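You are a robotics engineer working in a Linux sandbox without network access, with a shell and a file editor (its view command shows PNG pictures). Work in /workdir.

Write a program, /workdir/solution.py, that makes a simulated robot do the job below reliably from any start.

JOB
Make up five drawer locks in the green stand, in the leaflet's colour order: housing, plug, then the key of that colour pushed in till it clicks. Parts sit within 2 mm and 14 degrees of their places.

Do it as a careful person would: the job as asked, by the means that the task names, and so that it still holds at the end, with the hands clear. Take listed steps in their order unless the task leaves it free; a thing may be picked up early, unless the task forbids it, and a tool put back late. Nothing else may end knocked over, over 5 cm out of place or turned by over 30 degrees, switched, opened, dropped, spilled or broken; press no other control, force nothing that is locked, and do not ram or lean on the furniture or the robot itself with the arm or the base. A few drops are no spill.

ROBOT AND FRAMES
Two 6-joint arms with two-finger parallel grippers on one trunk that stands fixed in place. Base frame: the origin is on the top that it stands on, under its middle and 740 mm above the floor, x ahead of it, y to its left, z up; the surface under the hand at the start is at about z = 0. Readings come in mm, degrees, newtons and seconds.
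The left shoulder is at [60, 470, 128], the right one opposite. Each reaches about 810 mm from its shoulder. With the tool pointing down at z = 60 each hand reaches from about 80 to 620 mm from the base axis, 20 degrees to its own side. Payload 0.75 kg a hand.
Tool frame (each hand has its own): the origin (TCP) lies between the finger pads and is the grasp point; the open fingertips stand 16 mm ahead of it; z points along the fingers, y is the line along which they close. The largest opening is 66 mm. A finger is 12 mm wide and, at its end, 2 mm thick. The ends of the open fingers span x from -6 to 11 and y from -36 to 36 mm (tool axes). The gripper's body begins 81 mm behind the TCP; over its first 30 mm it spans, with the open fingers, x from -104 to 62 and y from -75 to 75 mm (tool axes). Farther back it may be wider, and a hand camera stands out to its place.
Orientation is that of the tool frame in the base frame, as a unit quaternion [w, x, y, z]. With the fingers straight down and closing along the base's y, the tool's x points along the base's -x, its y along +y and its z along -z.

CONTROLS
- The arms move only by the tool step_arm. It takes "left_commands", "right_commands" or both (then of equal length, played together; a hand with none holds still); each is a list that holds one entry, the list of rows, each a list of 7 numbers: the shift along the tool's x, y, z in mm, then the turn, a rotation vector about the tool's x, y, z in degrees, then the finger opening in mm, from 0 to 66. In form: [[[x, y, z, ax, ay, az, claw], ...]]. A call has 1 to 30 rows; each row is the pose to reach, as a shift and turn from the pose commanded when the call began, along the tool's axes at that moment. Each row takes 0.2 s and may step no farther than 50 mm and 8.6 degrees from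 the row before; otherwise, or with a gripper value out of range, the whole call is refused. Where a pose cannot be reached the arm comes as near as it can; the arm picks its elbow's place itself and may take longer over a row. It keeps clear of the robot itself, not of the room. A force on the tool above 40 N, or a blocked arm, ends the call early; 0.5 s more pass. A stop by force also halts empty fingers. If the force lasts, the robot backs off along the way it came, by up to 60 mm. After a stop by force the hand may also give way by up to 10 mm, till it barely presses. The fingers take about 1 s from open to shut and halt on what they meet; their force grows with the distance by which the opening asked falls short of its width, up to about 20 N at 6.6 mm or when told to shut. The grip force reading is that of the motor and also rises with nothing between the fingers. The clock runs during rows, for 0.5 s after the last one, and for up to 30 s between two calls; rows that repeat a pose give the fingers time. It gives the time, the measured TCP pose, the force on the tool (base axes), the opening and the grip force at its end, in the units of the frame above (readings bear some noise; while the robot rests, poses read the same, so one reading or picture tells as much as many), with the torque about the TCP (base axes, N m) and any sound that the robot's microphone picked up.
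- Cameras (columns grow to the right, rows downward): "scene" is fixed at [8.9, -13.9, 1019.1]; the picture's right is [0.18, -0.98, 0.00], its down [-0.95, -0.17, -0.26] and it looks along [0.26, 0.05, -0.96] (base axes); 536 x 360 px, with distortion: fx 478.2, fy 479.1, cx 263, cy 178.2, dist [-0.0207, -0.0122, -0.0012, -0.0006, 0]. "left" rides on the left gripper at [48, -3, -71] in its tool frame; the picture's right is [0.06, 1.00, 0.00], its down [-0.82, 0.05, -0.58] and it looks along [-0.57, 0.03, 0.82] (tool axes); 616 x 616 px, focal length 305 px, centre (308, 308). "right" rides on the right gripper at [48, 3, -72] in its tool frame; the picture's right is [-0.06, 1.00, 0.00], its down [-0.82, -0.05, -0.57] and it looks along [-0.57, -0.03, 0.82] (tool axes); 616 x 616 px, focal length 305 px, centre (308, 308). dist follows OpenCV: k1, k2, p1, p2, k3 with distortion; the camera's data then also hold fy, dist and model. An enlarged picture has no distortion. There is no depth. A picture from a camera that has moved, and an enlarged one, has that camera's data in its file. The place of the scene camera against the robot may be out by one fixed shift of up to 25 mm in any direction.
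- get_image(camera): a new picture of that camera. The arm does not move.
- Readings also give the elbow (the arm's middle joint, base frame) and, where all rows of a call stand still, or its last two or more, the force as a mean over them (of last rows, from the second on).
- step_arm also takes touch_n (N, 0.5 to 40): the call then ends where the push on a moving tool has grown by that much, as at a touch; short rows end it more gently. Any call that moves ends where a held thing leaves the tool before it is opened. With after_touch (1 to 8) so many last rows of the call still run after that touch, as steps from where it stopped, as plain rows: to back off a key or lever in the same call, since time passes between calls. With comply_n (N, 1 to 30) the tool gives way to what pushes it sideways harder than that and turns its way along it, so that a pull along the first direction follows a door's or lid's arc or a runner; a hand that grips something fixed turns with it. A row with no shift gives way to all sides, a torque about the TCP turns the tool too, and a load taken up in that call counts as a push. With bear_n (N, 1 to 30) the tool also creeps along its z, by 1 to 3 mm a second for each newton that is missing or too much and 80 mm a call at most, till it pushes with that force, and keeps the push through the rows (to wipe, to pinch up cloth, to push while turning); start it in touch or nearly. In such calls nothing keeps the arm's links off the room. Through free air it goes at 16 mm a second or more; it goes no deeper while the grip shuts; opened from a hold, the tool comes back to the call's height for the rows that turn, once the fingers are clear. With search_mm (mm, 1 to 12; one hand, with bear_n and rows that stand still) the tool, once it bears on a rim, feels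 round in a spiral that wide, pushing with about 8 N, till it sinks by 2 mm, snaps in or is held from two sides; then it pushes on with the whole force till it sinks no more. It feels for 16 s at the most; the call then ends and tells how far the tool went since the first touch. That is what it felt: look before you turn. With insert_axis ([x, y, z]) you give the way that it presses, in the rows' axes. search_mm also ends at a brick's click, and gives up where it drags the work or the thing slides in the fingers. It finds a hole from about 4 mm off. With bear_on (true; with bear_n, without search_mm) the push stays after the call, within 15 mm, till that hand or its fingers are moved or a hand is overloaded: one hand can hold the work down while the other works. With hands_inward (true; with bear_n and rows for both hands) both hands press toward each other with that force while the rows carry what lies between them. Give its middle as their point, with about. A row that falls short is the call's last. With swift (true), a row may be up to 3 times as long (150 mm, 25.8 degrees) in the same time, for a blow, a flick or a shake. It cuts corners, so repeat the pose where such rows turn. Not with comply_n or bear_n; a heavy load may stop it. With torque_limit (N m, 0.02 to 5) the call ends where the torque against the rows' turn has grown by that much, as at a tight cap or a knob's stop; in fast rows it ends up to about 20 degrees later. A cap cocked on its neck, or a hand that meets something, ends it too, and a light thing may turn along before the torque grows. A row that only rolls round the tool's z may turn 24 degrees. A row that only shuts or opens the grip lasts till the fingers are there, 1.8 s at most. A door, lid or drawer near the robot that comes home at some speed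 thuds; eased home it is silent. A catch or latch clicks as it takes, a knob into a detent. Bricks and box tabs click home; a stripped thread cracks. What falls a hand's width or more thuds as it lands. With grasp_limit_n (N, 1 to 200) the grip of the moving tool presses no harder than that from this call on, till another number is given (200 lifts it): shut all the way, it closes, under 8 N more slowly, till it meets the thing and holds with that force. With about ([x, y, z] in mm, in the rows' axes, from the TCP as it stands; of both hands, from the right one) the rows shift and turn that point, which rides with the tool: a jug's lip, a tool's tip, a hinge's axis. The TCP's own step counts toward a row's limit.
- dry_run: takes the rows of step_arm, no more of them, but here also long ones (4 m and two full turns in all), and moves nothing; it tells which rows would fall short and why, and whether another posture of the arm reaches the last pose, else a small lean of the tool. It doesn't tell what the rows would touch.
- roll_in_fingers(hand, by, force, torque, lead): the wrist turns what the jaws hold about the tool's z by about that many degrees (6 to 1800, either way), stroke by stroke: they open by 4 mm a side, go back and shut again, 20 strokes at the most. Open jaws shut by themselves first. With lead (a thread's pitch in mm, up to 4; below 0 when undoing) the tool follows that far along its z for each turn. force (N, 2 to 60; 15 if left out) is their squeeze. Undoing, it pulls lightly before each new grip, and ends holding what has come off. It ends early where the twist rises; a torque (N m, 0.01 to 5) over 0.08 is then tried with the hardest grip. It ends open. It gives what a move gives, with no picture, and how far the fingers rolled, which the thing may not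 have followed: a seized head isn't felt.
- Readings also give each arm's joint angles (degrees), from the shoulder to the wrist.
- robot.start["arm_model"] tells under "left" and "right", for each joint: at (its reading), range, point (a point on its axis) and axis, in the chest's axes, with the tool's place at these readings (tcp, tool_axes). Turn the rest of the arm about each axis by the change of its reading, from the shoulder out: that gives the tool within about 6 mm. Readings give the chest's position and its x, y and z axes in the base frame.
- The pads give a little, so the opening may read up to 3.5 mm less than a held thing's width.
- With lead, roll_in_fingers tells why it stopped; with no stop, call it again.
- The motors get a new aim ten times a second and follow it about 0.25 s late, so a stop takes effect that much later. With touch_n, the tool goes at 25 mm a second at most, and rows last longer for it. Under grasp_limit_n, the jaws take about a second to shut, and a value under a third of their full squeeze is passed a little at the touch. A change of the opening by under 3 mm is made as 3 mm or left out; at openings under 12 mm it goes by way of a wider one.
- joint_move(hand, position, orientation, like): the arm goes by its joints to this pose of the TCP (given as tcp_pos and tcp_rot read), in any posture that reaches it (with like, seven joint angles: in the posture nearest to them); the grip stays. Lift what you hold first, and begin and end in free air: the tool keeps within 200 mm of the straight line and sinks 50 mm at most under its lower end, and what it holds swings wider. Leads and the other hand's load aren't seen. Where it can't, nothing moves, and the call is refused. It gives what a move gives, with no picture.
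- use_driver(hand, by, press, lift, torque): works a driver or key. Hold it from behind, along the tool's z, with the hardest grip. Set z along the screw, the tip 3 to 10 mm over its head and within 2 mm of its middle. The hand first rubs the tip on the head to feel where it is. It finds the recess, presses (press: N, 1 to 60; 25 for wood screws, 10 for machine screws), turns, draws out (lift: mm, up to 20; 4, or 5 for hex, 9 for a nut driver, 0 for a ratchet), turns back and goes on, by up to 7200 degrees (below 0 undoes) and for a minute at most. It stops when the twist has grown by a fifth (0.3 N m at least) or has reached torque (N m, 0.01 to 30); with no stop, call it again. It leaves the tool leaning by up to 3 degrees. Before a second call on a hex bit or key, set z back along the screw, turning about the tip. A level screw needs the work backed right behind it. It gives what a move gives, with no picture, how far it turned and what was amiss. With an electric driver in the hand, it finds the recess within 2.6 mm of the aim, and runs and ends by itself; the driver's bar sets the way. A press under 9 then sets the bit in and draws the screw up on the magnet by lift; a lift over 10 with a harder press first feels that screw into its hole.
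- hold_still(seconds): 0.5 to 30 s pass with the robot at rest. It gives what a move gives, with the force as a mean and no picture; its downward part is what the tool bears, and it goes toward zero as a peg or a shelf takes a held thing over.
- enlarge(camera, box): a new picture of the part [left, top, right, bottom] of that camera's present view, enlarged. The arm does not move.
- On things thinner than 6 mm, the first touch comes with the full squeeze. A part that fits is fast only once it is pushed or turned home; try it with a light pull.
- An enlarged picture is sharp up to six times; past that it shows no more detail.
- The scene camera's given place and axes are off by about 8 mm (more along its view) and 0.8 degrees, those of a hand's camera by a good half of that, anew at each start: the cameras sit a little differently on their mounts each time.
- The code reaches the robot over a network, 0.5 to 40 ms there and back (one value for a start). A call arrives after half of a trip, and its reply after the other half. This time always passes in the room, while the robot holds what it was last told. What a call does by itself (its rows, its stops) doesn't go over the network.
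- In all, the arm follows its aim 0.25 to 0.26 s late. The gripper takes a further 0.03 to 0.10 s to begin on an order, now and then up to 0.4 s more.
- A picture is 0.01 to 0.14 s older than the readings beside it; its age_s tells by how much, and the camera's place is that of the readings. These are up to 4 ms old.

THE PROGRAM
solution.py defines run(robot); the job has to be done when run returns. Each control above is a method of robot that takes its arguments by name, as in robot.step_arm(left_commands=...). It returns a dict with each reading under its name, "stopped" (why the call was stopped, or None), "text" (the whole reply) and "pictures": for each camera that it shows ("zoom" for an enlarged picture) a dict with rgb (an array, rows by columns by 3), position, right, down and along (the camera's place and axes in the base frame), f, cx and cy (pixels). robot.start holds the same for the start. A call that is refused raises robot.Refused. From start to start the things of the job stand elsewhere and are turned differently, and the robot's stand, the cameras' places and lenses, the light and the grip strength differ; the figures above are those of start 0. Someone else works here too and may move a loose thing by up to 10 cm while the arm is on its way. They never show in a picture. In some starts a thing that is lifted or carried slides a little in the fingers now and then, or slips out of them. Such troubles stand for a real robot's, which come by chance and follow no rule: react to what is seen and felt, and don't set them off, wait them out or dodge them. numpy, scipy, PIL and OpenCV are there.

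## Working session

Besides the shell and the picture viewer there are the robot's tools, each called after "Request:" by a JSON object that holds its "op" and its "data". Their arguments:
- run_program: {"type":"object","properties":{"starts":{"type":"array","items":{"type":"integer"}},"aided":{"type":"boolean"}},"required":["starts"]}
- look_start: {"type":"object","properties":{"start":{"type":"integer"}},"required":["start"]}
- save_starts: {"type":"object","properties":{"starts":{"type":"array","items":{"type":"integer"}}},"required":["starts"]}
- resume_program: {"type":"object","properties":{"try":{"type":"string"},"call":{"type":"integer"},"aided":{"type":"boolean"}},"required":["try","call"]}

Start 0 reads:
time_s: 0.0
left_tcp_pos: [325.7, 133.4, 225.8]
left_tcp_rot: [-0.006, 0.003, 1.0, 0.006]
left_contact_force: [-0.2, 0.7, -0.9]
left_moment: [-0.01, 0.03, 0.04]
left_grip_width: 66.0
left_finger_force: 0.1
left_joint angles: [51.6, 14.5, 0.0, 71.3, 0.1, 95.2, 51.3]
left_elbow: [143.0, 366.1, 404.0]
right_tcp_pos: [324.2, -139.5, 251.0]
right_tcp_rot: [-0.004, -0.003, 1.0, -0.006]
right_contact_force: [0.6, -0.5, -1.2]
right_moment: [0.04, -0.02, 0.0]
right_grip_width: 66.0
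right_finger_force: 0.0
right_joint angles: [51.4, 13.9, 0.0, 67.3, 0.0, 99.7, 51.0]
right_elbow: [141.2, -369.1, 405.0]
chest position: [0.0, 0.0, 128.1]
chest axes: [[1.0, -0.0002, 0.0], [0.0002, 1.0, 0.0], [0.0, 0.0, 1.0]]
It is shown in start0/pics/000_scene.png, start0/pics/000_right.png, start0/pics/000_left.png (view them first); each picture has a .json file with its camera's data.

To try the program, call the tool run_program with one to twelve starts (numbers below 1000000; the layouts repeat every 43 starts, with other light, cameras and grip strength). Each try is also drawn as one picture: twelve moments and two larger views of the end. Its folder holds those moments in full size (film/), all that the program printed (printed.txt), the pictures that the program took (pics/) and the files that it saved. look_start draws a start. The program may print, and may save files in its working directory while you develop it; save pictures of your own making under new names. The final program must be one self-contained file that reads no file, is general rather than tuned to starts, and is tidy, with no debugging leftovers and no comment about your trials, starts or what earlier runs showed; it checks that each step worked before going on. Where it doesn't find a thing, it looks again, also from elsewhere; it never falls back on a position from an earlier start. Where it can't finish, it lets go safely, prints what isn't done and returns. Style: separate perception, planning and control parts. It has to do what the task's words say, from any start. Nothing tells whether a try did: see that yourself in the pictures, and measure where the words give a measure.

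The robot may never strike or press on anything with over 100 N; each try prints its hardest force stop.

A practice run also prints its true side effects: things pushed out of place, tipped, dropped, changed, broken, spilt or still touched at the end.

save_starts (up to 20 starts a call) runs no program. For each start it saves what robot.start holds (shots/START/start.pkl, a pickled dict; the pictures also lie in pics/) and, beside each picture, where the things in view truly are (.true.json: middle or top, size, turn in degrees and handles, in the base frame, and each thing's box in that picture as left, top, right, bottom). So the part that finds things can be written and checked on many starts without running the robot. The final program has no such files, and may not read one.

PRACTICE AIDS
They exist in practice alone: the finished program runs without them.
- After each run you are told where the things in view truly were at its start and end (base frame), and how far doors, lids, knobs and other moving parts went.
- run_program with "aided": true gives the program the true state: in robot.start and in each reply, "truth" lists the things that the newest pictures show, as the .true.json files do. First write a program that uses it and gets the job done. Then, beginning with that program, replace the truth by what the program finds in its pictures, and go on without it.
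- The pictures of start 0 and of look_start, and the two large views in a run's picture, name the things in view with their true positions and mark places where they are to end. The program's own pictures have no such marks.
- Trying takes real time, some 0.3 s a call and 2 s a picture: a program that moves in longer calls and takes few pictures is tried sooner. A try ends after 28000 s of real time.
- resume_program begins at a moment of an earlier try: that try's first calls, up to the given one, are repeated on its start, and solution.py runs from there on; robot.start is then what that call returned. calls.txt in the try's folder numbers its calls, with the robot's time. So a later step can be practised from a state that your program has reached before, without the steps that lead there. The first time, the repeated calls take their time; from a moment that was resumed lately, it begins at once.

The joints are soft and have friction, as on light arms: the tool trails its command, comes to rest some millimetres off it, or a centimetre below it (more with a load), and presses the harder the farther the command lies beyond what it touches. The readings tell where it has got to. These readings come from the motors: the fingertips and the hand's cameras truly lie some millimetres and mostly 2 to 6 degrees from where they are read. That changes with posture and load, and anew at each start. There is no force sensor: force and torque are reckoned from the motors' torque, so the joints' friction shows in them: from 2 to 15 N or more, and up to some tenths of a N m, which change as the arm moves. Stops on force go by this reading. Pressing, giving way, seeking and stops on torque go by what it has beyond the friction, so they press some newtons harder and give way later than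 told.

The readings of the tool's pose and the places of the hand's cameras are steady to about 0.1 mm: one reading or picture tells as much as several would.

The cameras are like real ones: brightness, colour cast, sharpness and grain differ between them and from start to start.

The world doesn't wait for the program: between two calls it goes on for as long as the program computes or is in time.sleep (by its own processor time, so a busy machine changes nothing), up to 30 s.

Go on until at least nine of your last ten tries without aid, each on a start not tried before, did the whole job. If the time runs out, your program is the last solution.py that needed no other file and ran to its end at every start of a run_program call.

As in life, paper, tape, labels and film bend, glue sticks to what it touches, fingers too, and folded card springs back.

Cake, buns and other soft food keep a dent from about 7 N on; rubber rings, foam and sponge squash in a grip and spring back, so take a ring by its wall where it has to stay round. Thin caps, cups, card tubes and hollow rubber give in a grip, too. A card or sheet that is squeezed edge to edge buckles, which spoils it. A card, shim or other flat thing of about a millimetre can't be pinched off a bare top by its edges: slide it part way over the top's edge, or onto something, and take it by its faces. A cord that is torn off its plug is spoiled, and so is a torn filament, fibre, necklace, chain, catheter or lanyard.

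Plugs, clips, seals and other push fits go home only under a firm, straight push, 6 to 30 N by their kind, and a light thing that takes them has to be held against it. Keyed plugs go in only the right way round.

```bash
cd /workdir; ls -laR . | head -50; cat start0/pics/*.json; nproc; free -g; python3 -V
```

```text
.:
total 16
drwxr-xr-x  4 agent agent 4096 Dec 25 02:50 .
drwxr-xr-x 22 root  root  4096 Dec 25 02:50 ..
drwxr-xr-x  2 agent agent 4096 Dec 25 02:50 pics
drwxr-xr-x  3 agent agent 4096 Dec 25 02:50 start0

./pics:
total 8
drwxr-xr-x 2 agent agent 4096 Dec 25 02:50 .
drwxr-xr-x 4 agent agent 4096 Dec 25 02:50 ..

./start0:
total 12
drwxr-xr-x 3 agent agent 4096 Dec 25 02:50 .
drwxr-xr-x 4 agent agent 4096 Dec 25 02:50 ..
drwxr-xr-x 2 agent agent 4096 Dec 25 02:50 pics

./start0/pics:
total 1204
drwxr-xr-x 2 agent agent   4096 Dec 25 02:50 .
drwxr-xr-x 3 agent agent   4096 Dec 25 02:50 ..
-rw-r--r-- 1 agent agent    195 Jan  1  1970 000_left.json
-rw-r--r-- 1 agent agent 463511 Jan  1  1970 000_left.png
-rw-r--r-- 1 agent agent    198 Jan  1  1970 000_right.json
-rw-r--r-- 1 agent agent 448056 Jan  1  1970 000_right.png
-rw-r--r-- 1 agent agent    274 Jan  1  1970 000_scene.json
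-rw-r--r-- 1 agent agent 294150 Jan  1  1970 000_scene.png
{"position": [279.3, 130.0, 298.0], "right": [-0.0545, 0.9985, 0.0119], "down": [0.8235, 0.0382, 0.5661], "along": [0.5648, 0.0407, -0.8242], "f": 305.3, "cx": 308.0, "cy": 308.0, "age_s": 0.023}{"position": [277.6, -136.4, 322.7], "right": [0.0537, 0.9984, -0.0129], "down": [0.8221, -0.0369, 0.5681], "along": [0.5667, -0.0411, -0.8229], "f": 305.3, "cx": 308.0, "cy": 308.0, "age_s": 0.031}{"position": [8.9, -13.9, 1019.1], "right": [0.1794, -0.9838, 0.0], "down": [-0.9486, -0.173, -0.2649], "along": [0.2606, 0.0475, -0.9643], "f": 478.2, "cx": 263.0, "cy": 178.2, "fy": 479.1, "dist": [-0.0207, -0.0122, -0.0012, -0.0006, 0], "model": "radial", "age_s": 0.076}2
               total        used        free      shared  buff/cache   available
Mem:               3           0           3           0           0           3
Swap:              0           0           0
Python 3.13.15
```

View /workdir/start0/pics/000_scene.png

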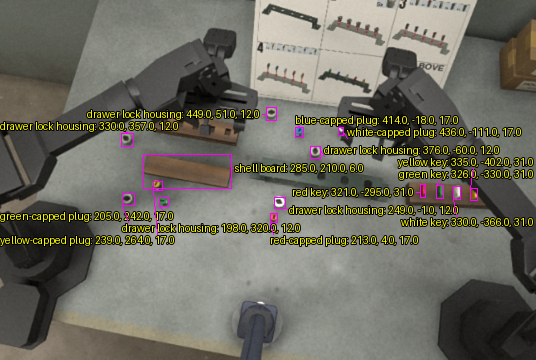

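View /workdir/start0/pics/000_right.png

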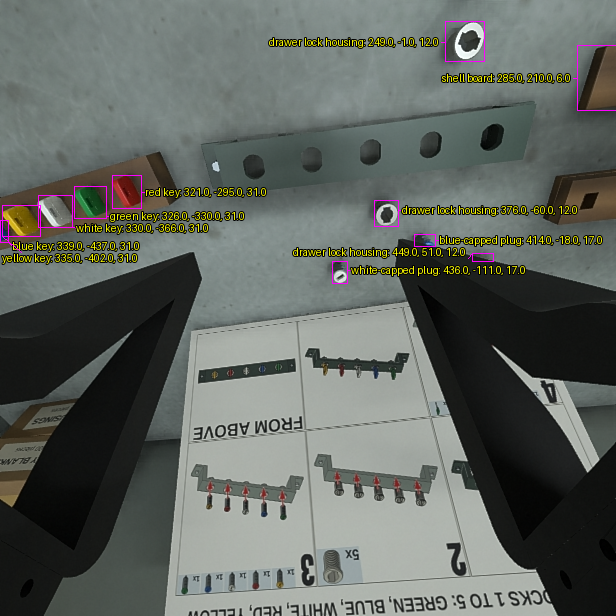

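View /workdir/start0/pics/000_left.png

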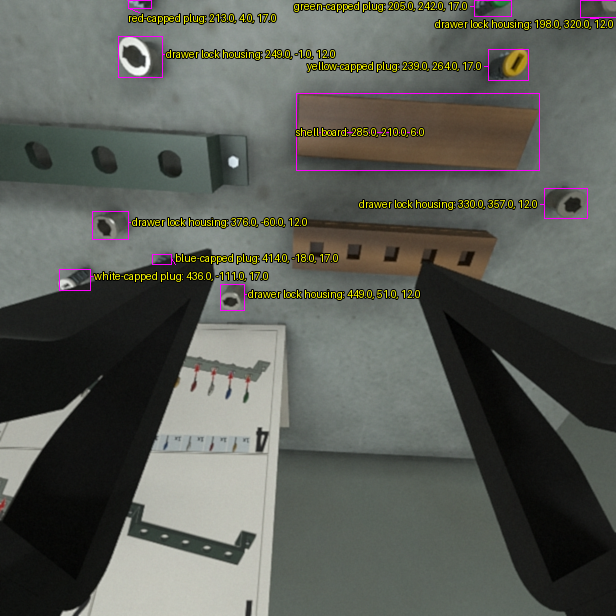

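Request:
{"op": "save_starts", "data": {"starts": [0,1,2,3,4,5,6,7,8,9,10,11,12,13,14,15,16,17,18,19]}}

```text
shots/0: start.pkl, pics/000_scene.true.json, pics/000_right.true.json, pics/000_left.true.json
shots/1: start.pkl, pics/000_scene.true.json, pics/000_right.true.json, pics/000_left.true.json
shots/2: start.pkl, pics/000_scene.true.json, pics/000_right.true.json, pics/000_left.true.json
shots/3: start.pkl, pics/000_scene.true.json, pics/000_right.true.json, pics/000_left.true.json
shots/4: start.pkl, pics/000_scene.true.json, pics/000_right.true.json, pics/000_left.true.json
shots/5: start.pkl, pics/000_scene.true.json, pics/000_right.true.json, pics/000_left.true.json
shots/6: start.pkl, pics/000_scene.true.json, pics/000_right.true.json, pics/000_left.true.json
shots/7: start.pkl, pics/000_scene.true.json, pics/000_right.true.json, pics/000_left.true.json
shots/8: start.pkl, pics/000_scene.true.json, pics/000_right.true.json, pics/000_left.true.json
shots/9: start.pkl, pics/000_scene.true.json, pics/000_right.true.json, pics/000_left.true.json
shots/10: start.pkl, pics/000_scene.true.json, pics/000_right.true.json, pics/000_left.true.json
shots/11: start.pkl, pics/000_scene.true.json, pics/000_right.true.json, pics/000_left.true.json
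shots/12: start.pkl, pics/000_scene.true.json, pics/000_right.true.json, pics/000_left.true.json
shots/13: start.pkl, pics/000_scene.true.json, pics/000_right.true.json, pics/000_left.true.json
shots/14: start.pkl, pics/000_scene.true.json, pics/000_right.true.json, pics/000_left.true.json
shots/15: start.pkl, pics/000_scene.true.json, pics/000_right.true.json, pics/000_left.true.json
shots/16: start.pkl, pics/000_scene.true.json, pics/000_right.true.json, pics/000_left.true.json
shots/17: start.pkl, pics/000_scene.true.json, pics/000_right.true.json, pics/000_left.true.json
shots/18: start.pkl, pics/000_scene.true.json, pics/000_right.true.json, pics/000_left.true.json
shots/19: start.pkl, pics/000_scene.true.json, pics/000_right.true.json, pics/000_left.true.json
```

Request:
{"op": "look_start", "data": {"start": 1}}

```text
time_s: 0.0
left_tcp_pos: [370.5, 405.4, 250.9]
left_tcp_rot: [-0.007, 0.0, 1.0, 0.003]
left_contact_force: [0.6, 0.5, 0.2]
left_moment: [-0.02, -0.02, -0.04]
left_grip_width: 66.0
left_finger_force: 0.0
left_joint angles: [11.8, -7.3, 0.0, 94.0, -0.1, 94.2, 11.7]
left_elbow: [80.0, 465.9, 433.1]
right_tcp_pos: [395.6, -469.6, 203.5]
right_tcp_rot: [-0.007, -0.002, 1.0, 0.0]
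right_contact_force: [0.6, -0.3, 0.4]
right_moment: [0.03, -0.05, 0.0]
right_grip_width: 66.0
right_finger_force: 0.0
right_joint angles: [0.1, -3.8, 0.0, 99.1, 0.0, 85.5, -0.1]
right_elbow: [100.0, -470.0, 430.9]
chest position: [0.2, -0.0, 128.1]
chest axes: [[1.0, 0.0, 0.0], [0.0, 1.0, 0.0], [0.0, 0.0, 1.0]]
pictures: runs/002_start1/pics/000_scene.png, runs/002_start1/pics/000_right.png, runs/002_start1/pics/000_left.png
```

```bash
cd /workdir; ls -R shots/0; cat shots/0/pics/000_scene.true.json; echo; python3 -c "
import pickle
d=pickle.load(open('shots/0/start.pkl','rb'))
for k,v in d.items():
    if k=='pictures':
        for c,p in v.items(): print(c,{a:(b if a!='rgb' else b.shape) for a,b in p.items()})
    else: print(k,repr(v))
"; pip list 2>/dev/null; which gcc g++ cc
```

```text
shots/0:
pics
start.pkl

shots/0/pics:
000_left.json
000_left.png
000_left.true.json
000_right.json
000_right.png
000_right.true.json
000_scene.json
000_scene.png
000_scene.true.json
{"time_s": 0.0, "things": [{"name": "drawer lock housing", "centre": [330.0, 357.0, 12.0], "size": [23.0, 23.0, 24.0], "yaw": 151.0, "tilt": 0, "foot_top_z": [0.0, 24.0], "box": [121, 133, 133, 146]}, {"name": "green-capped plug", "centre": [205.0, 242.0, 17.0], "size": [15.0, 15.0, 33.0], "yaw": -175.0, "tilt": 0, "foot_top_z": [0.0, 33.0], "box": [159, 197, 168, 206]}, {"name": "drawer lock housing", "centre": [198.0, 320.0, 12.0], "size": [23.0, 23.0, 24.0], "yaw": -170.0, "tilt": 0, "foot_top_z": [0.0, 24.0], "box": [122, 193, 134, 205]}, {"name": "blue-capped plug", "centre": [414.0, -18.0, 17.0], "size": [15.0, 15.0, 33.0], "yaw": -106.0, "tilt": 0, "foot_top_z": [0.0, 33.0], "box": [295, 127, 303, 137]}, {"name": "drawer lock housing", "centre": [376.0, -60.0, 12.0], "size": [23.0, 23.0, 24.0],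 "yaw": -88.0, "tilt": 0, "foot_top_z": [0.0, 24.0], "box": [310, 146, 320, 158]}, {"name": "white-capped plug", "centre": [436.0, -111.0, 17.0], "size": [15.0, 15.0, 33.0], "yaw": 31.0, "tilt": 0, "foot_top_z": [0.0, 33.0], "box": [338, 127, 343, 135]}, {"name": "drawer lock housing", "centre": [249.0, -1.0, 12.0], "size": [23.0, 23.0, 24.0], "yaw": -19.0, "tilt": 0, "foot_top_z": [0.0, 24.0], "box": [274, 197, 285, 208]}, {"name": "red-capped plug", "centre": [213.0, 4.0, 17.0], "size": [15.0, 15.0, 33.0], "yaw": -97.0, "tilt": 0, "foot_top_z": [0.0, 33.0], "box": [270, 213, 277, 222]}, {"name": "drawer lock housing", "centre": [449.0, 51.0, 12.0], "size": [23.0, 23.0, 24.0], "yaw": 14.0, "tilt": 0, "foot_top_z": [0.0, 24.0], "box": [266, 107, 276, 120]}, {"name": "yellow-capped plug", "centre": [239.0, 264.0, 17.0], "size": [15.0, 15.0, 33.0], "yaw": -106.0, "tilt": 0, "foot_top_z": [0.0, 33.0], "box": [153, 181, 162, 190]}, {"name": "green key", "centre": [326.0, -330.0, 31.0], "size": [6.0, 25.0, 56.0], "yaw": -83.0, "tilt": 0, "foot_top_z": [3.0, 59.0], "box": [436, 185, 443, 198]}, {"name": "blue key", "centre": [339.0, -437.0, 31.0], "size": [6.0, 25.0, 56.0], "yaw": -83.0, "tilt": 0, "foot_top_z": [3.0, 59.0]}, {"name": "white key", "centre": [330.0, -366.0, 31.0], "size": [6.0, 25.0, 56.0], "yaw": -83.0, "tilt": 0, "foot_top_z": [3.0, 59.0], "box": [453, 186, 460, 199]}, {"name": "red key", "centre": [321.0, -295.0, 31.0], "size": [6.0, 25.0, 56.0], "yaw": -83.0, "tilt": 0, "foot_top_z": [3.0, 59.0], "box": [420, 184, 425, 197]}, {"name": "yellow key", "centre": [335.0, -402.0, 31.0], "size": [6.0, 25.0, 56.0], "yaw": -83.0, "tilt": 0, "foot_top_z": [3.0, 59.0], "box": [470, 188, 477, 200]}, {"name": "shell board", "centre": [285.0, 210.0, 6.0], "size": [190.0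, 44.0, 12.0], "yaw": -90.0, "tilt": 0, "foot_top_z": [0.0, 12.0], "box": [143, 154, 231, 188]}]}
stopped None
text 'time_s: 0.0\nleft_tcp_pos: [325.7, 133.4, 225.8]\nleft_tcp_rot: [-0.006, 0.003, 1.0, 0.006]\nleft_contact_force: [-0.2, 0.7, -0.9]\nleft_moment: [-0.01, 0.03, 0.04]\nleft_grip_width: 66.0\nleft_finger_force: 0.1\nleft_joint angles: [51.6, 14.5, 0.0, 71.3, 0.1, 95.2, 51.3]\nleft_elbow: [143.0, 366.1, 404.0]\nright_tcp_pos: [324.2, -139.5, 251.0]\nright_tcp_rot: [-0.004, -0.003, 1.0, -0.006]\nright_contact_force: [0.6, -0.5, -1.2]\nright_moment: [0.04, -0.02, 0.0]\nright_grip_width: 66.0\nright_finger_force: 0.0\nright_joint angles: [51.4, 13.9, 0.0, 67.3, 0.0, 99.7, 51.0]\nright_elbow: [141.2, -369.1, 405.0]\nchest position: [0.0, 0.0, 128.1]\nchest axes: [[1.0, -0.0002, 0.0], [0.0002, 1.0, 0.0], [0.0, 0.0, 1.0]]'
time_s 0.0
left_tcp_pos [325.7, 133.4, 225.8]
left_tcp_rot [-0.006, 0.003, 1.0, 0.006]
left_contact_force [-0.2, 0.7, -0.9]
left_moment [-0.01, 0.03, 0.04]
left_grip_width 66.0
left_finger_force 0.1
left_joint angles [51.6, 14.5, 0.0, 71.3, 0.1, 95.2, 51.3]
left_elbow [143.0, 366.1, 404.0]
right_tcp_pos [324.2, -139.5, 251.0]
right_tcp_rot [-0.004, -0.003, 1.0, -0.006]
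right_contact_force [0.6, -0.5, -1.2]
right_moment [0.04, -0.02, 0.0]
right_grip_width 66.0
right_finger_force 0.0
right_joint angles [51.4, 13.9, 0.0, 67.3, 0.0, 99.7, 51.0]
right_elbow [141.2, -369.1, 405.0]
chest position [0.0, 0.0, 128.1]
chest axes [[1.0, -0.0002, 0.0], [0.0002, 1.0, 0.0], [0.0, 0.0, 1.0]]
scene {'position': array([   8.9,  -13.9, 1019.1]), 'right': array([ 0.1794, -0.9838,  0.    ]), 'down': array([-0.9486, -0.173 , -0.2649]), 'along': array([ 0.2606,  0.0475, -0.9643]), 'f': 478.2, 'cx': 263.0, 'cy': 178.2, 'fy': 479.1, 'dist': array([-0.0207, -0.0122, -0.0012, -0.0006,  0.    ]), 'model': 'radial', 'age_s': 0.076, 'rgb': (360, 536, 3)}
right {'position': array([ 277.6, -136.4,  322.7]), 'right': array([ 0.0537,  0.9984, -0.0129]), 'down': array([ 0.8221, -0.0369,  0.5681]), 'along': array([ 0.5667, -0.0411, -0.8229]), 'f': 305.3, 'cx': 308.0, 'cy': 308.0, 'age_s': 0.031, 'rgb': (616, 616, 3)}
left {'position': array([279.3, 130. , 298. ]), 'right': array([-0.0545,  0.9985,  0.0119]), 'down': array([0.8235, 0.0382, 0.5661]), 'along': array([ 0.5648,  0.0407, -0.8242]), 'f': 305.3, 'cx': 308.0, 'cy': 308.0, 'age_s': 0.023, 'rgb': (616, 616, 3)}
arm_model {'left': {'at': [51.64, 14.53, 0.0, 71.25, 0.13, 95.18, 51.28], 'range': [[-175.0, 175.0], [-104.0, 70.0], [0.0, 0.0], [2.0, 178.0], [-175.0, 175.0], [-105.0, 126.0], [-175.0, 175.0]], 'point': [[60.0, 470.0, -48.0], [60.0, 470.0, 0.0], [60.0, 470.0, 0.0], [142.5, 365.8, 275.5], [266.3, 209.4, 290.2], [328.2, 131.2, 297.6], [326.9, 132.4, 192.9]], 'axis': [[0.0, 0.0, -1.0], [0.7841, 0.6206, 0.0], [0.0, 0.0, 0.0], [0.7841, 0.6206, 0.0], [-0.619, 0.782, -0.0736], [0.7842, 0.6205, -0.0023], [0.0122, -0.0117, 0.9999]], 'slides': [False, False, False, False, False, False, False], 'tcp': [325.8, 133.5, 97.9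], 'tool_axes': [[-0.9999, 0.0056, 0.0115], [0.0058, 0.9999, 0.0116], [-0.0114, 0.0117, -0.9999]]}, 'right': {'at': [51.36, 13.88, 0.0, 67.33, 0.03, 99.68, 51.02], 'range': [[-175.0, 175.0], [-104.0, 70.0], [0.0, 0.0], [2.0, 178.0], [-175.0, 175.0], [-105.0, 126.0], [-175.0, 175.0]], 'point': [[60.0, -470.0, -48.0], [60.0, -470.0, 0.0], [60.0, -470.0, 0.0], [141.0, -368.6, 277.0], [264.4, -214.2, 307.6], [326.1, -137.1, 322.8], [325.1, -138.3, 218.1]], 'axis': [[0.0, 0.0, 1.0], [-0.7811, 0.6244, 0.0], [0.0, 0.0, 0.0], [-0.7811, 0.6244, 0.0], [0.6171, 0.7719, 0.1528], [-0.7812, 0.6243, 0.0005], [-0.0101, -0.0118, -0.9999]], 'slides': [False, False, False, False, False, False, False], 'tcp': [324.2, -139.4, 123.1], 'tool_axes': [[-0.9999, -0.0052, 0.0093], [-0.0053, 0.9999, -0.0118], [-0.0093, -0.0118, -0.9999]]}}which: no gcc in (/usr/local/sbin:/usr/local/bin:/usr/sbin:/usr/bin:/sbin:/bin)
which: no g++ in (/usr/local/sbin:/usr/local/bin:/usr/sbin:/usr/bin:/sbin:/bin)
which: no cc in (/usr/local/sbin:/usr/local/bin:/usr/sbin:/usr/bin:/sbin:/bin)
```

View /workdir/runs/002_start1/pics/000_scene.png

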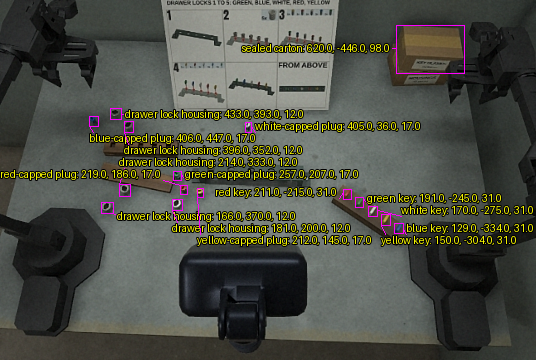

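```bash
cd /workdir; mkdir -p dev view; cat > dev/mont.py <<'E'
import sys,cv2,numpy as np
def mont(ims,cols,out,scale=1):
    ims=[cv2.resize(i,None,fx=scale,fy=scale,interpolation=cv2.INTER_CUBIC if scale>1 else cv2.INTER_AREA) if scale!=1 else i for i in ims]
    h=max(i.shape[0] for i in ims); w=max(i.shape[1] for i in ims)
    rows=(len(ims)+cols-1)//cols
    M=np.zeros((rows*h,cols*w,3),np.uint8)
    for k,i in enumerate(ims):
        M[k//cols*h:k//cols*h+i.shape[0],k%cols*w:k%cols*w+i.shape[1]]=i
    cv2.imwrite(out,M)
if __name__=='__main__':
    mont([cv2.imread(f) for f in sys.argv[4:]],int(sys.argv[2]),sys.argv[1],float(sys.argv[3]))
E
python3 dev/mont.py view/m1.png 3 1 shots/{0,1,2,3,4,5,6,7,8}/pics/000_scene.png;python3 dev/mont.py view/m2.png 3 1 shots/{9,10,11,12,13,14,15,16,17}/pics/000_scene.png; python3 -c "import cv2,scipy,numpy;print(cv2.__version__,scipy.__version__,numpy.__version__)"
```

```text
4.12.0 1.16.1 2.3.5
```

View /workdir/view/m1.png

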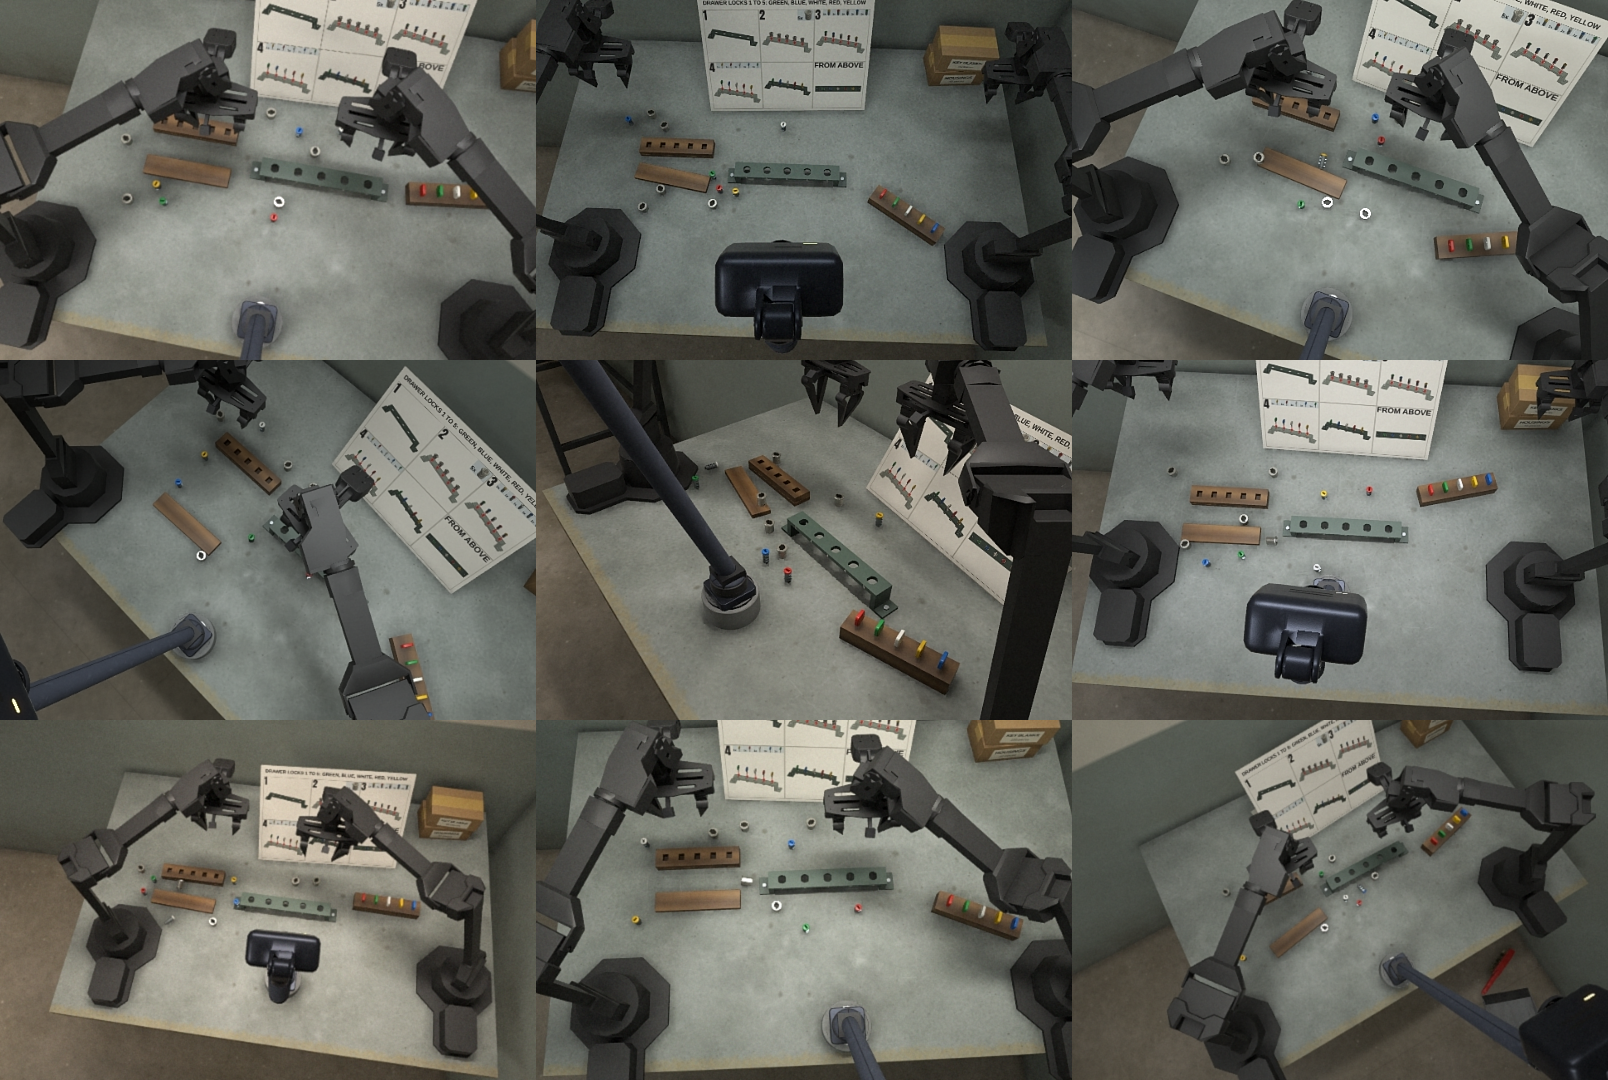

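View /workdir/view/m2.png

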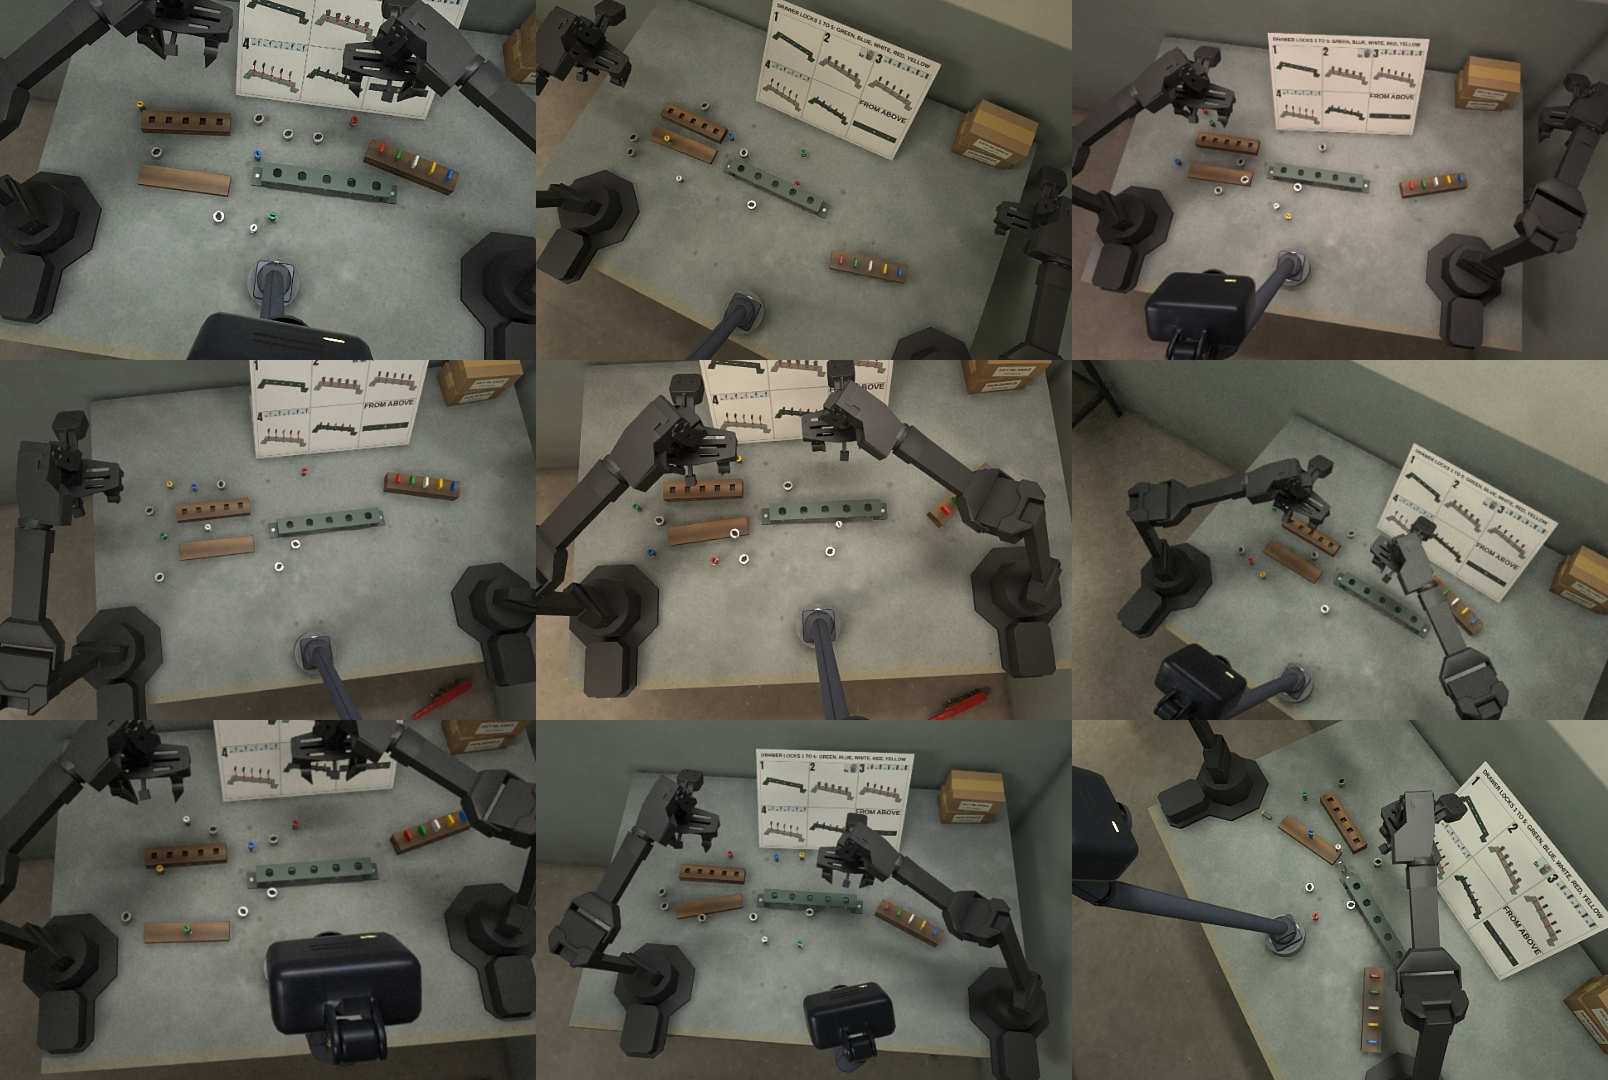

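Request:
{"op": "save_starts", "data": {"starts": [20,21,22,23,24,25,26,27,28,29,30,31,32,33,34,35,36,37,38,39]}}

```text
shots/20: start.pkl, pics/000_scene.true.json, pics/000_right.true.json, pics/000_left.true.json
shots/21: start.pkl, pics/000_scene.true.json, pics/000_right.true.json, pics/000_left.true.json
shots/22: start.pkl, pics/000_scene.true.json, pics/000_right.true.json, pics/000_left.true.json
shots/23: start.pkl, pics/000_scene.true.json, pics/000_right.true.json, pics/000_left.true.json
shots/24: start.pkl, pics/000_scene.true.json, pics/000_right.true.json, pics/000_left.true.json
shots/25: start.pkl, pics/000_scene.true.json, pics/000_right.true.json, pics/000_left.true.json
shots/26: start.pkl, pics/000_scene.true.json, pics/000_right.true.json, pics/000_left.true.json
shots/27: start.pkl, pics/000_scene.true.json, pics/000_right.true.json, pics/000_left.true.json
shots/28: start.pkl, pics/000_scene.true.json, pics/000_right.true.json, pics/000_left.true.json
shots/29: start.pkl, pics/000_scene.true.json, pics/000_right.true.json, pics/000_left.true.json
shots/30: start.pkl, pics/000_scene.true.json, pics/000_right.true.json, pics/000_left.true.json
shots/31: start.pkl, pics/000_scene.true.json, pics/000_right.true.json, pics/000_left.true.json
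shots/32: start.pkl, pics/000_scene.true.json, pics/000_right.true.json, pics/000_left.true.json
shots/33: start.pkl, pics/000_scene.true.json, pics/000_right.true.json, pics/000_left.true.json
shots/34: start.pkl, pics/000_scene.true.json, pics/000_right.true.json, pics/000_left.true.json
shots/35: start.pkl, pics/000_scene.true.json, pics/000_right.true.json, pics/000_left.true.json
shots/36: start.pkl, pics/000_scene.true.json, pics/000_right.true.json, pics/000_left.true.json
shots/37: start.pkl, pics/000_scene.true.json, pics/000_right.true.json, pics/000_left.true.json
shots/38: start.pkl, pics/000_scene.true.json, pics/000_right.true.json, pics/000_left.true.json
shots/39: start.pkl, pics/000_scene.true.json, pics/000_right.true.json, pics/000_left.true.json
```

Request:
{"op": "save_starts", "data": {"starts": [40,41,42,43,44,45]}}

```text
shots/40: start.pkl, pics/000_scene.true.json, pics/000_right.true.json, pics/000_left.true.json
shots/41: start.pkl, pics/000_scene.true.json, pics/000_right.true.json, pics/000_left.true.json
shots/42: start.pkl, pics/000_scene.true.json, pics/000_right.true.json, pics/000_left.true.json
shots/43: start.pkl, pics/000_scene.true.json, pics/000_right.true.json, pics/000_left.true.json
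shots/44: start.pkl, pics/000_scene.true.json, pics/000_right.true.json, pics/000_left.true.json
shots/45: start.pkl, pics/000_scene.true.json, pics/000_right.true.json, pics/000_left.true.json
```

```bash
cd /workdir; cat > dev/tab.py <<'E'
import json,glob
names=set()
for s in range(46):
    T={}
    for c in ['scene','left','right']:
        for t in json.load(open(f'shots/{s}/pics/000_{c}.true.json'))['things']:
            T[(t['name'],tuple(t['centre']))]=t; names.add(t['name'])
    o=[]
    for (n,c),t in T.items():
        if 'housing' in n or 'plug' in n:
            x=('H' if 'housing' in n else n[0])+'(%d,%d)'%c[:2]
            if t['tilt']!=0 or t['foot_top_z'][0]!=0: x+='[t%d z%d-%d]'%(t['tilt'],*t['foot_top_z'])
            o.append(x)
    k=[(n[0],c[:2],t['yaw']) for (n,c),t in T.items() if n in('red key','blue key')]
    print(s,' '.join(sorted(o)),k)
print(names)
E
python3 dev/tab.py
```

```text
0 H(198,320) H(249,-1) H(330,357) H(376,-60) H(449,51) b(414,-18) g(205,242) r(213,4) w(436,-111) y(239,264) [('b', (339.0, -437.0), -83.0), ('r', (321.0, -295.0), -83.0)]
1 H(166,370) H(181,200) H(214,333) H(396,352) H(433,393) b(406,447) g(257,207) r(219,186) w(405,36) y(212,145) [('b', (129.0, -334.0), -125.0), ('r', (211.0, -215.0), -125.0)]
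2 H(208,74) H(212,-7) H(223,310) H(248,240)[t0 z12-36] H(437,-10) b(415,39) g(186,123) p(385,210) r(371,11) w(473,210) y(290,115)[t87 z-2-15] [('r', (203.0, -187.0), -67.0)]
3 H(140,120) H(356,-36) H(429,353) H(448,133) H(448,48) b(227,290) g(252,66) p(385,210) r(283,-90) w(479,252) y(322,297) [('r', (309.0, -349.0), -125.0)]
4 H(149,54) H(172,132) H(203,206)[t0 z12-36] H(335,337) H(347,112) b(112,57) g(121,358) r(116,-10) w(189,410)[t90 z0-15] y(365,3) [('b', (183.0, -318.0), -72.0), ('r', (137.0, -181.0), -72.0)]
5 H(107,350) H(130,146)[t85 z-6-27] H(178,217) H(293,412) H(305,158) b(64,292) g(88,212) r(267,-82) w(67,32) y(250,28) [('b', (303.0, -367.0), -76.0), ('r', (267.0, -228.0), -76.0)]
6 H(141,222) H(248,343)[t85 z-6-27] H(282,472) H(303,0) H(312,-61) b(206,163)[t1 z6-39] g(250,423) r(206,443) w(132,352)[t87 z-4-17] y(278,183) [('b', (259.0, -344.0), -92.0), ('r', (263.0, -200.0), -92.0)]
7 H(262,134) H(326,201)[t82 z-3-23] H(444,275) H(459,203) H(459,48) b(406,96) g(209,72) p(385,310) r(248,-44) w(424,431) y(241,440) [('b', (194.0, -373.0), -113.0), ('r', (250.0, -241.0), -113.0)]
8 H(210,123) H(276,-92) H(392,-4) H(446,38) H(454,334) b(265,-37)[t90 z0-15] g(361,51) p(385,210) r(225,-5) w(259,23) y(246,372) [('b', (313.0, -442.0), -75.0), ('r', (277.0, -303.0), -75.0)]
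9 H(115,125) H(233,276) H(312,9) H(313,-55) H(339,75) b(255,66) g(129,18) r(361,-127) w(100,52) y(333,331) [('b', (256.0, -324.0), -106.0), ('r', (295.0, -185.0), -106.0)]
10 H(233,470) H(244,105) H(273,486) H(363,190) H(440,355) b(389,243) g(431,44) p(385,360) r(343,21) w(224,309) y(306,390)[t0 z12-45] [('b', (245.0, -301.0), -76.0), ('r', (210.0, -161.0), -76.0)]
11 H(183,249) H(223,177)[t0 z12-36] H(227,24) H(279,205) H(361,-27) b(251,389) g(390,320) p(335,260) r(428,353) w(161,73) y(137,35) [('b', (314.0, -434.0), -73.0), ('r', (272.0, -296.0), -73.0)]
12 H(216,59) H(224,357) H(268,10) H(399,372) H(449,182) b(449,252) g(328,341) r(459,-39) w(336,226) y(462,314) [('b', (367.0, -413.0), -104.0), ('r', (403.0, -273.0), -104.0)]
13 H(160,164) H(169,-37) H(220,183)[t0 z12-36] H(262,363) H(334,55) b(185,380) g(296,418) p(335,260) r(159,233) w(232,-61) y(405,172) [('r', (249.0, -309.0), -52.0)]
14 H(212,45) H(227,355) H(333,162) H(452,108) b(402,-27) g(396,357) r(215,308) w(418,323) y(198,251) [('b', (398.0, -321.0), -106.0), ('r', (439.0, -183.0), -106.0)]
15 H(136,85) H(144,345) H(175,17) H(307,3) H(343,143) b(292,56) g(101,208)[t0 z12-45] r(340,-51) w(370,204) y(250,268) [('b', (319.0, -441.0), -74.0), ('r', (279.0, -302.0), -74.0)]
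16 H(243,368) H(256,225) H(270,479) H(281,69) H(313,495) b(448,178) g(186,90) r(448,315) w(190,186) y(458,103) [('b', (239.0, -274.0), -116.0), ('r', (303.0, -145.0), -116.0)]
17 H(113,83) H(182,-10) H(217,96)[t85 z-6-27] H(304,58) H(343,320) b(186,211)[t0 z12-45] g(230,330) r(89,6) w(229,139)[t0 z12-45] y(111,332)[t87 z-4-17] [('b', (59.0, -316.0), -123.0), ('r', (138.0, -195.0), -123.0)]
18 H(202,82) H(223,232)[t0 z12-36] H(441,8) H(443,-57) H(449,285) b(250,311)[t0 z12-45] g(321,303) p(385,210) r(349,-69) w(275,381) y(368,-24) [('b', (349.0, -357.0), -106.0), ('r', (390.0, -218.0), -106.0)]
19 H(193,310) H(275,64)[t82 z-3-23] H(363,376) H(442,228) H(445,289) b(443,112) g(279,96) p(385,210) r(354,45) w(355,93) y(447,-55) [('b', (241.0, -335.0), -69.0), ('r', (190.0, -200.0), -69.0)]
20 H(148,38) H(279,452) H(315,188) H(341,1) H(402,106) b(362,197) g(140,335) p(335,360) r(410,353) w(304,243) y(181,139) [('b', (272.0, -239.0), -119.0), ('r', (341.0, -112.0), -119.0)]
21 H(186,96) H(234,-136) H(237,-62) H(279,91) H(402,370) b(275,369) g(249,326) p(385,210) r(365,-61) w(198,165) y(282,205)[t0 z12-45] [('r', (272.0, -322.0), -54.0)]
22 H(137,169) H(187,278) H(224,432) H(287,209) H(382,144) b(162,334) g(404,-7) p(335,310) r(390,227) w(284,452) y(293,107) [('b', (254.0, -370.0), -99.0), ('r', (278.0, -228.0), -99.0)]
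23 H(212,-106) H(229,72) H(274,79)[t82 z-3-23] H(371,-18) H(451,20) b(220,278) g(380,61) r(289,342) w(351,351) y(437,180) [('b', (386.0, -356.0), -107.0), ('r', (429.0, -219.0), -107.0)]
24 H(195,32) H(233,134) H(262,-7) H(308,327)[t85 z-6-27] H(420,-128) b(427,103) g(269,-133) p(371,263) r(442,-35) w(319,100) y(401,315) [('b', (379.0, -354.0), -94.0), ('r', (388.0, -210.0), -94.0)]
25 H(171,90)[t0 z12-36] H(278,-36) H(391,25) H(394,372) H(458,-52) b(351,363) g(292,330) p(385,210) r(434,226) w(221,353) y(173,-4)[t90 z0-15] [('b', (350.0, -426.0), -87.0), ('r', (344.0, -282.0), -87.0)]
26 H(241,332) H(252,22) H(358,2) H(374,-73) H(95,236)[t85 z-7-27] b(471,321) g(269,-15) p(385,210) r(324,91) w(422,-3) y(437,343) [('b', (219.0, -461.0), -79.0), ('r', (191.0, -319.0), -79.0)]
27 H(175,-18) H(178,241) H(218,-95) H(219,428) H(409,353) b(141,167) g(209,130) r(176,304) w(389,300) y(250,112)[t0 z6-39] [('b', (237.0, -389.0), -77.0), ('r', (203.0, -249.0), -77.0)]
28 H(198,225) H(267,340) H(450,178) H(453,133) H(475,239) b(305,358) g(265,-12) r(239,44) w(439,-32) y(194,263) [('b', (183.0, -357.0), -116.0), ('r', (245.0, -227.0), -116.0)]
29 H(212,178) H(265,65) H(309,82) H(451,57) H(479,245) b(327,360) g(206,-4) p(385,210) r(462,122) w(216,111) y(369,26) [('b', (256.0, -425.0), -125.0), ('r', (340.0, -308.0), -125.0)]
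30 H(158,260) H(204,250) H(231,145) H(314,91) H(327,-66) b(226,109)[t90 z0-15] g(426,256) r(162,384) w(191,111) y(160,160) [('b', (177.0, -298.0), -79.0), ('r', (149.0, -157.0), -79.0)]
31 H(124,320) H(157,182) H(248,184) H(261,437) H(368,255) b(297,205) g(150,371)[t87 z-3-16] r(318,95) w(201,418)[t87 z-2-15] y(103,251) [('b', (164.0, -336.0), -78.0), ('r', (133.0, -195.0), -78.0)]
32 H(223,32) H(356,54) H(367,-8) H(384,-78) H(482,166) b(245,253) g(397,362) p(385,210) r(426,-69) w(454,292) y(217,104) [('r', (178.0, -277.0), -74.0)]
33 H(197,156) H(310,381) H(393,380) H(445,150) H(451,258) b(320,141) g(347,248) p(385,260) r(450,-84) w(250,229) y(379,39) [('b', (389.0, -377.0), -122.0), ('r', (466.0, -255.0), -122.0)]
34 H(188,240) H(212,411) H(217,-146) H(316,7) H(432,297) b(176,296) g(403,64) p(352,210) r(369,342)[t90 z0-15] w(136,297) y(166,71) [('b', (363.0, -401.0), -100.0), ('r', (387.0, -259.0), -100.0)]
35 H(204,8) H(234,405) H(368,65) H(373,424) H(426,238) b(140,194) g(274,275) p(335,260) r(420,317) w(219,-50) y(307,125) [('b', (354.0, -291.0), -107.0), ('r', (397.0, -154.0), -107.0)]
36 H(134,95) H(163,157)[t0 z12-36] H(216,20) H(253,418) H(307,50) b(211,370) g(318,-29) p(370,272) r(317,183) w(274,316) y(412,-35) [('b', (364.0, -334.0), -100.0), ('r', (389.0, -193.0), -100.0)]
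37 H(157,51) H(181,288) H(298,164)[t85 z-7-27] H(405,30) H(418,364) b(179,221) g(212,-53) r(309,454) w(225,56) y(425,323) [('b', (162.0, -247.0), -103.0), ('r', (194.0, -107.0), -103.0)]
38 H(152,289) H(255,434)[t0 z12-36] H(322,525) H(374,145) H(392,230) b(298,314) g(409,283) r(307,16) w(212,330) y(199,124) [('b', (141.0, -240.0), -117.0), ('r', (206.0, -111.0), -117.0)]
39 H(101,-36) H(226,273) H(344,113) H(346,291) H(350,222) b(138,10) g(316,347) p(285,210) r(265,21) w(231,85) y(358,338) [('b', (232.0, -438.0), -59.0), ('r', (157.0, -315.0), -59.0)]
40 H(217,200) H(237,-77) H(347,345) H(383,84) H(448,147) b(386,380) g(447,233) p(385,210) r(326,183) w(462,104) y(243,1) [('b', (248.0, -345.0), -90.0), ('r', (247.0, -201.0), -90.0)]
41 H(137,275) H(155,168) H(164,106) H(186,-23) H(324,52) b(216,371) g(270,430) p(335,260) r(278,163) w(292,358) y(297,1) [('r', (163.0, -223.0), -64.0)]
42 H(171,56) H(172,272) H(229,-7) H(282,188)[t0 z12-36] H(411,68) b(413,154) g(306,45) p(335,260) r(329,89) y(399,33) [('b', (221.0, -424.0), -97.0), ('r', (238.0, -281.0), -97.0)]
43 H(198,320) H(249,-1) H(330,357) H(376,-60) H(449,51) b(414,-18) g(205,242) p(385,210) r(213,4) w(436,-111) y(239,264) [('b', (339.0, -437.0), -83.0), ('r', (321.0, -295.0), -83.0)]
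44 H(166,370) H(181,200) H(214,333) H(396,352) H(433,393) b(406,447) g(257,207) r(219,186) w(405,36) y(212,145) [('b', (129.0, -334.0), -125.0), ('r', (211.0, -215.0), -125.0)]
45 H(208,74) H(212,-7) H(223,310) H(248,240)[t0 z12-36] H(437,-10) b(415,39) g(186,123) r(371,11) w(473,210) y(290,115)[t87 z-2-15] [('b', (259.0, -319.0), -67.0), ('r', (203.0, -187.0), -67.0)]
{'blue-capped plug', 'green-capped plug', 'white-capped plug', 'drawer lock housing', 'red key', 'leaflet', 'red-capped plug', 'yellow-capped plug', 'shell board', 'sealed carton', 'plug holder', 'key holder', 'blue key', 'yellow key', 'green key', 'white key'}
```

```bash
cd /workdir; cat > dev/base0.py <<'E'
import numpy as np, cv2, pickle, time
from scipy.spatial.transform import Rotation as Rot
def q2R(q): return Rot.from_quat([q[1],q[2],q[3],q[0]]).as_matrix()
DOWN=np.array([[-1,0,0],[0,1,0],[0,0,-1.]])
def Rz(a): return Rot.from_euler('z',a,degrees=True).as_matrix()
def Ry(a): return Rot.from_euler('y',a,degrees=True).as_matrix()
def Rx(a): return Rot.from_euler('x',a,degrees=True).as_matrix()
class Arm:
    def __init__(s,robot,side):
        s.robot=robot; s.side=side; s.take(robot.start); s.claw=66.0
    def take(s,r):
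        s.r=r; s.p=np.array(r[s.side+'_tcp_pos']); s.R=q2R(r[s.side+'_tcp_rot']); return r
    def rel(s,d,rv=(0,0,0),claw=None,n=None,hold=1,**kw):
        d=np.array(d,float); rv=np.array(rv,float)
        if claw is not None: s.claw=claw
        if n is None: n=int(max(1,np.ceil(np.linalg.norm(d)/30),np.ceil(np.linalg.norm(rv)/7)))
        rows=[[*(d*k/n),*(rv*k/n),s.claw] for k in list(range(1,n+1))+[n]*hold]
        rows=[[float(x) for x in r] for r in rows]
        return s.take(s.robot.step_arm(**{s.side+'_commands':[rows]},**kw))
    def goto(s,p,R,it=2,**kw):
        for i in range(it):
            r=s.rel(s.R.T@(np.array(p)-s.p),Rot.from_matrix(s.R.T@R).as_rotvec(degrees=True),**kw)
            print('goto',np.round(p,1),'err',np.round(s.p-p,1),np.round(Rot.from_matrix(s.R@R.T).as_rotvec(degrees=True),2),r['stopped'],r[s.side+'_contact_force'])
        return r
E
cat dev/base0.py > solution.py; cat >> solution.py <<'E'
def run(robot):
    L=Arm(robot,'left'); R=Arm(robot,'right')
    print(robot.start['truth'])
    r=R.goto([325,-300,200],DOWN)
    print(r['text'], r.keys(), r['pictures'].keys())
    r=robot.enlarge(camera='scene',box=[250,0,480,120]); print(r['text'],r.keys(),{k:(v if k!='rgb' else v.shape) for k,v in r['pictures']['zoom'].items()})
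    L.goto([420,50,200],Ry(-30)@DOWN)
    robot.get_image(camera='left')
    L.goto([330,-20,140],DOWN)
    robot.get_image(camera='left')
    L.goto([249,0,60],DOWN)
    robot.get_image(camera='left')
    r=robot.enlarge(camera='left',box=[230,130,390,290]); print(r['text'],r.keys(),{k:(v if k!='rgb' else v.shape) for k,v in r['pictures']['zoom'].items()})
    L.goto([239,264,120],DOWN)
    L.goto([239,264,60],DOWN)
    robot.get_image(camera='left')
    r=robot.enlarge(camera='left',box=[230,150,390,310])
    R.goto([330,-366,100],DOWN)
    robot.get_image(camera='right')
    r=robot.enlarge(camera='right',box=[180,100,440,360])
E
```

```text
(no output)
```

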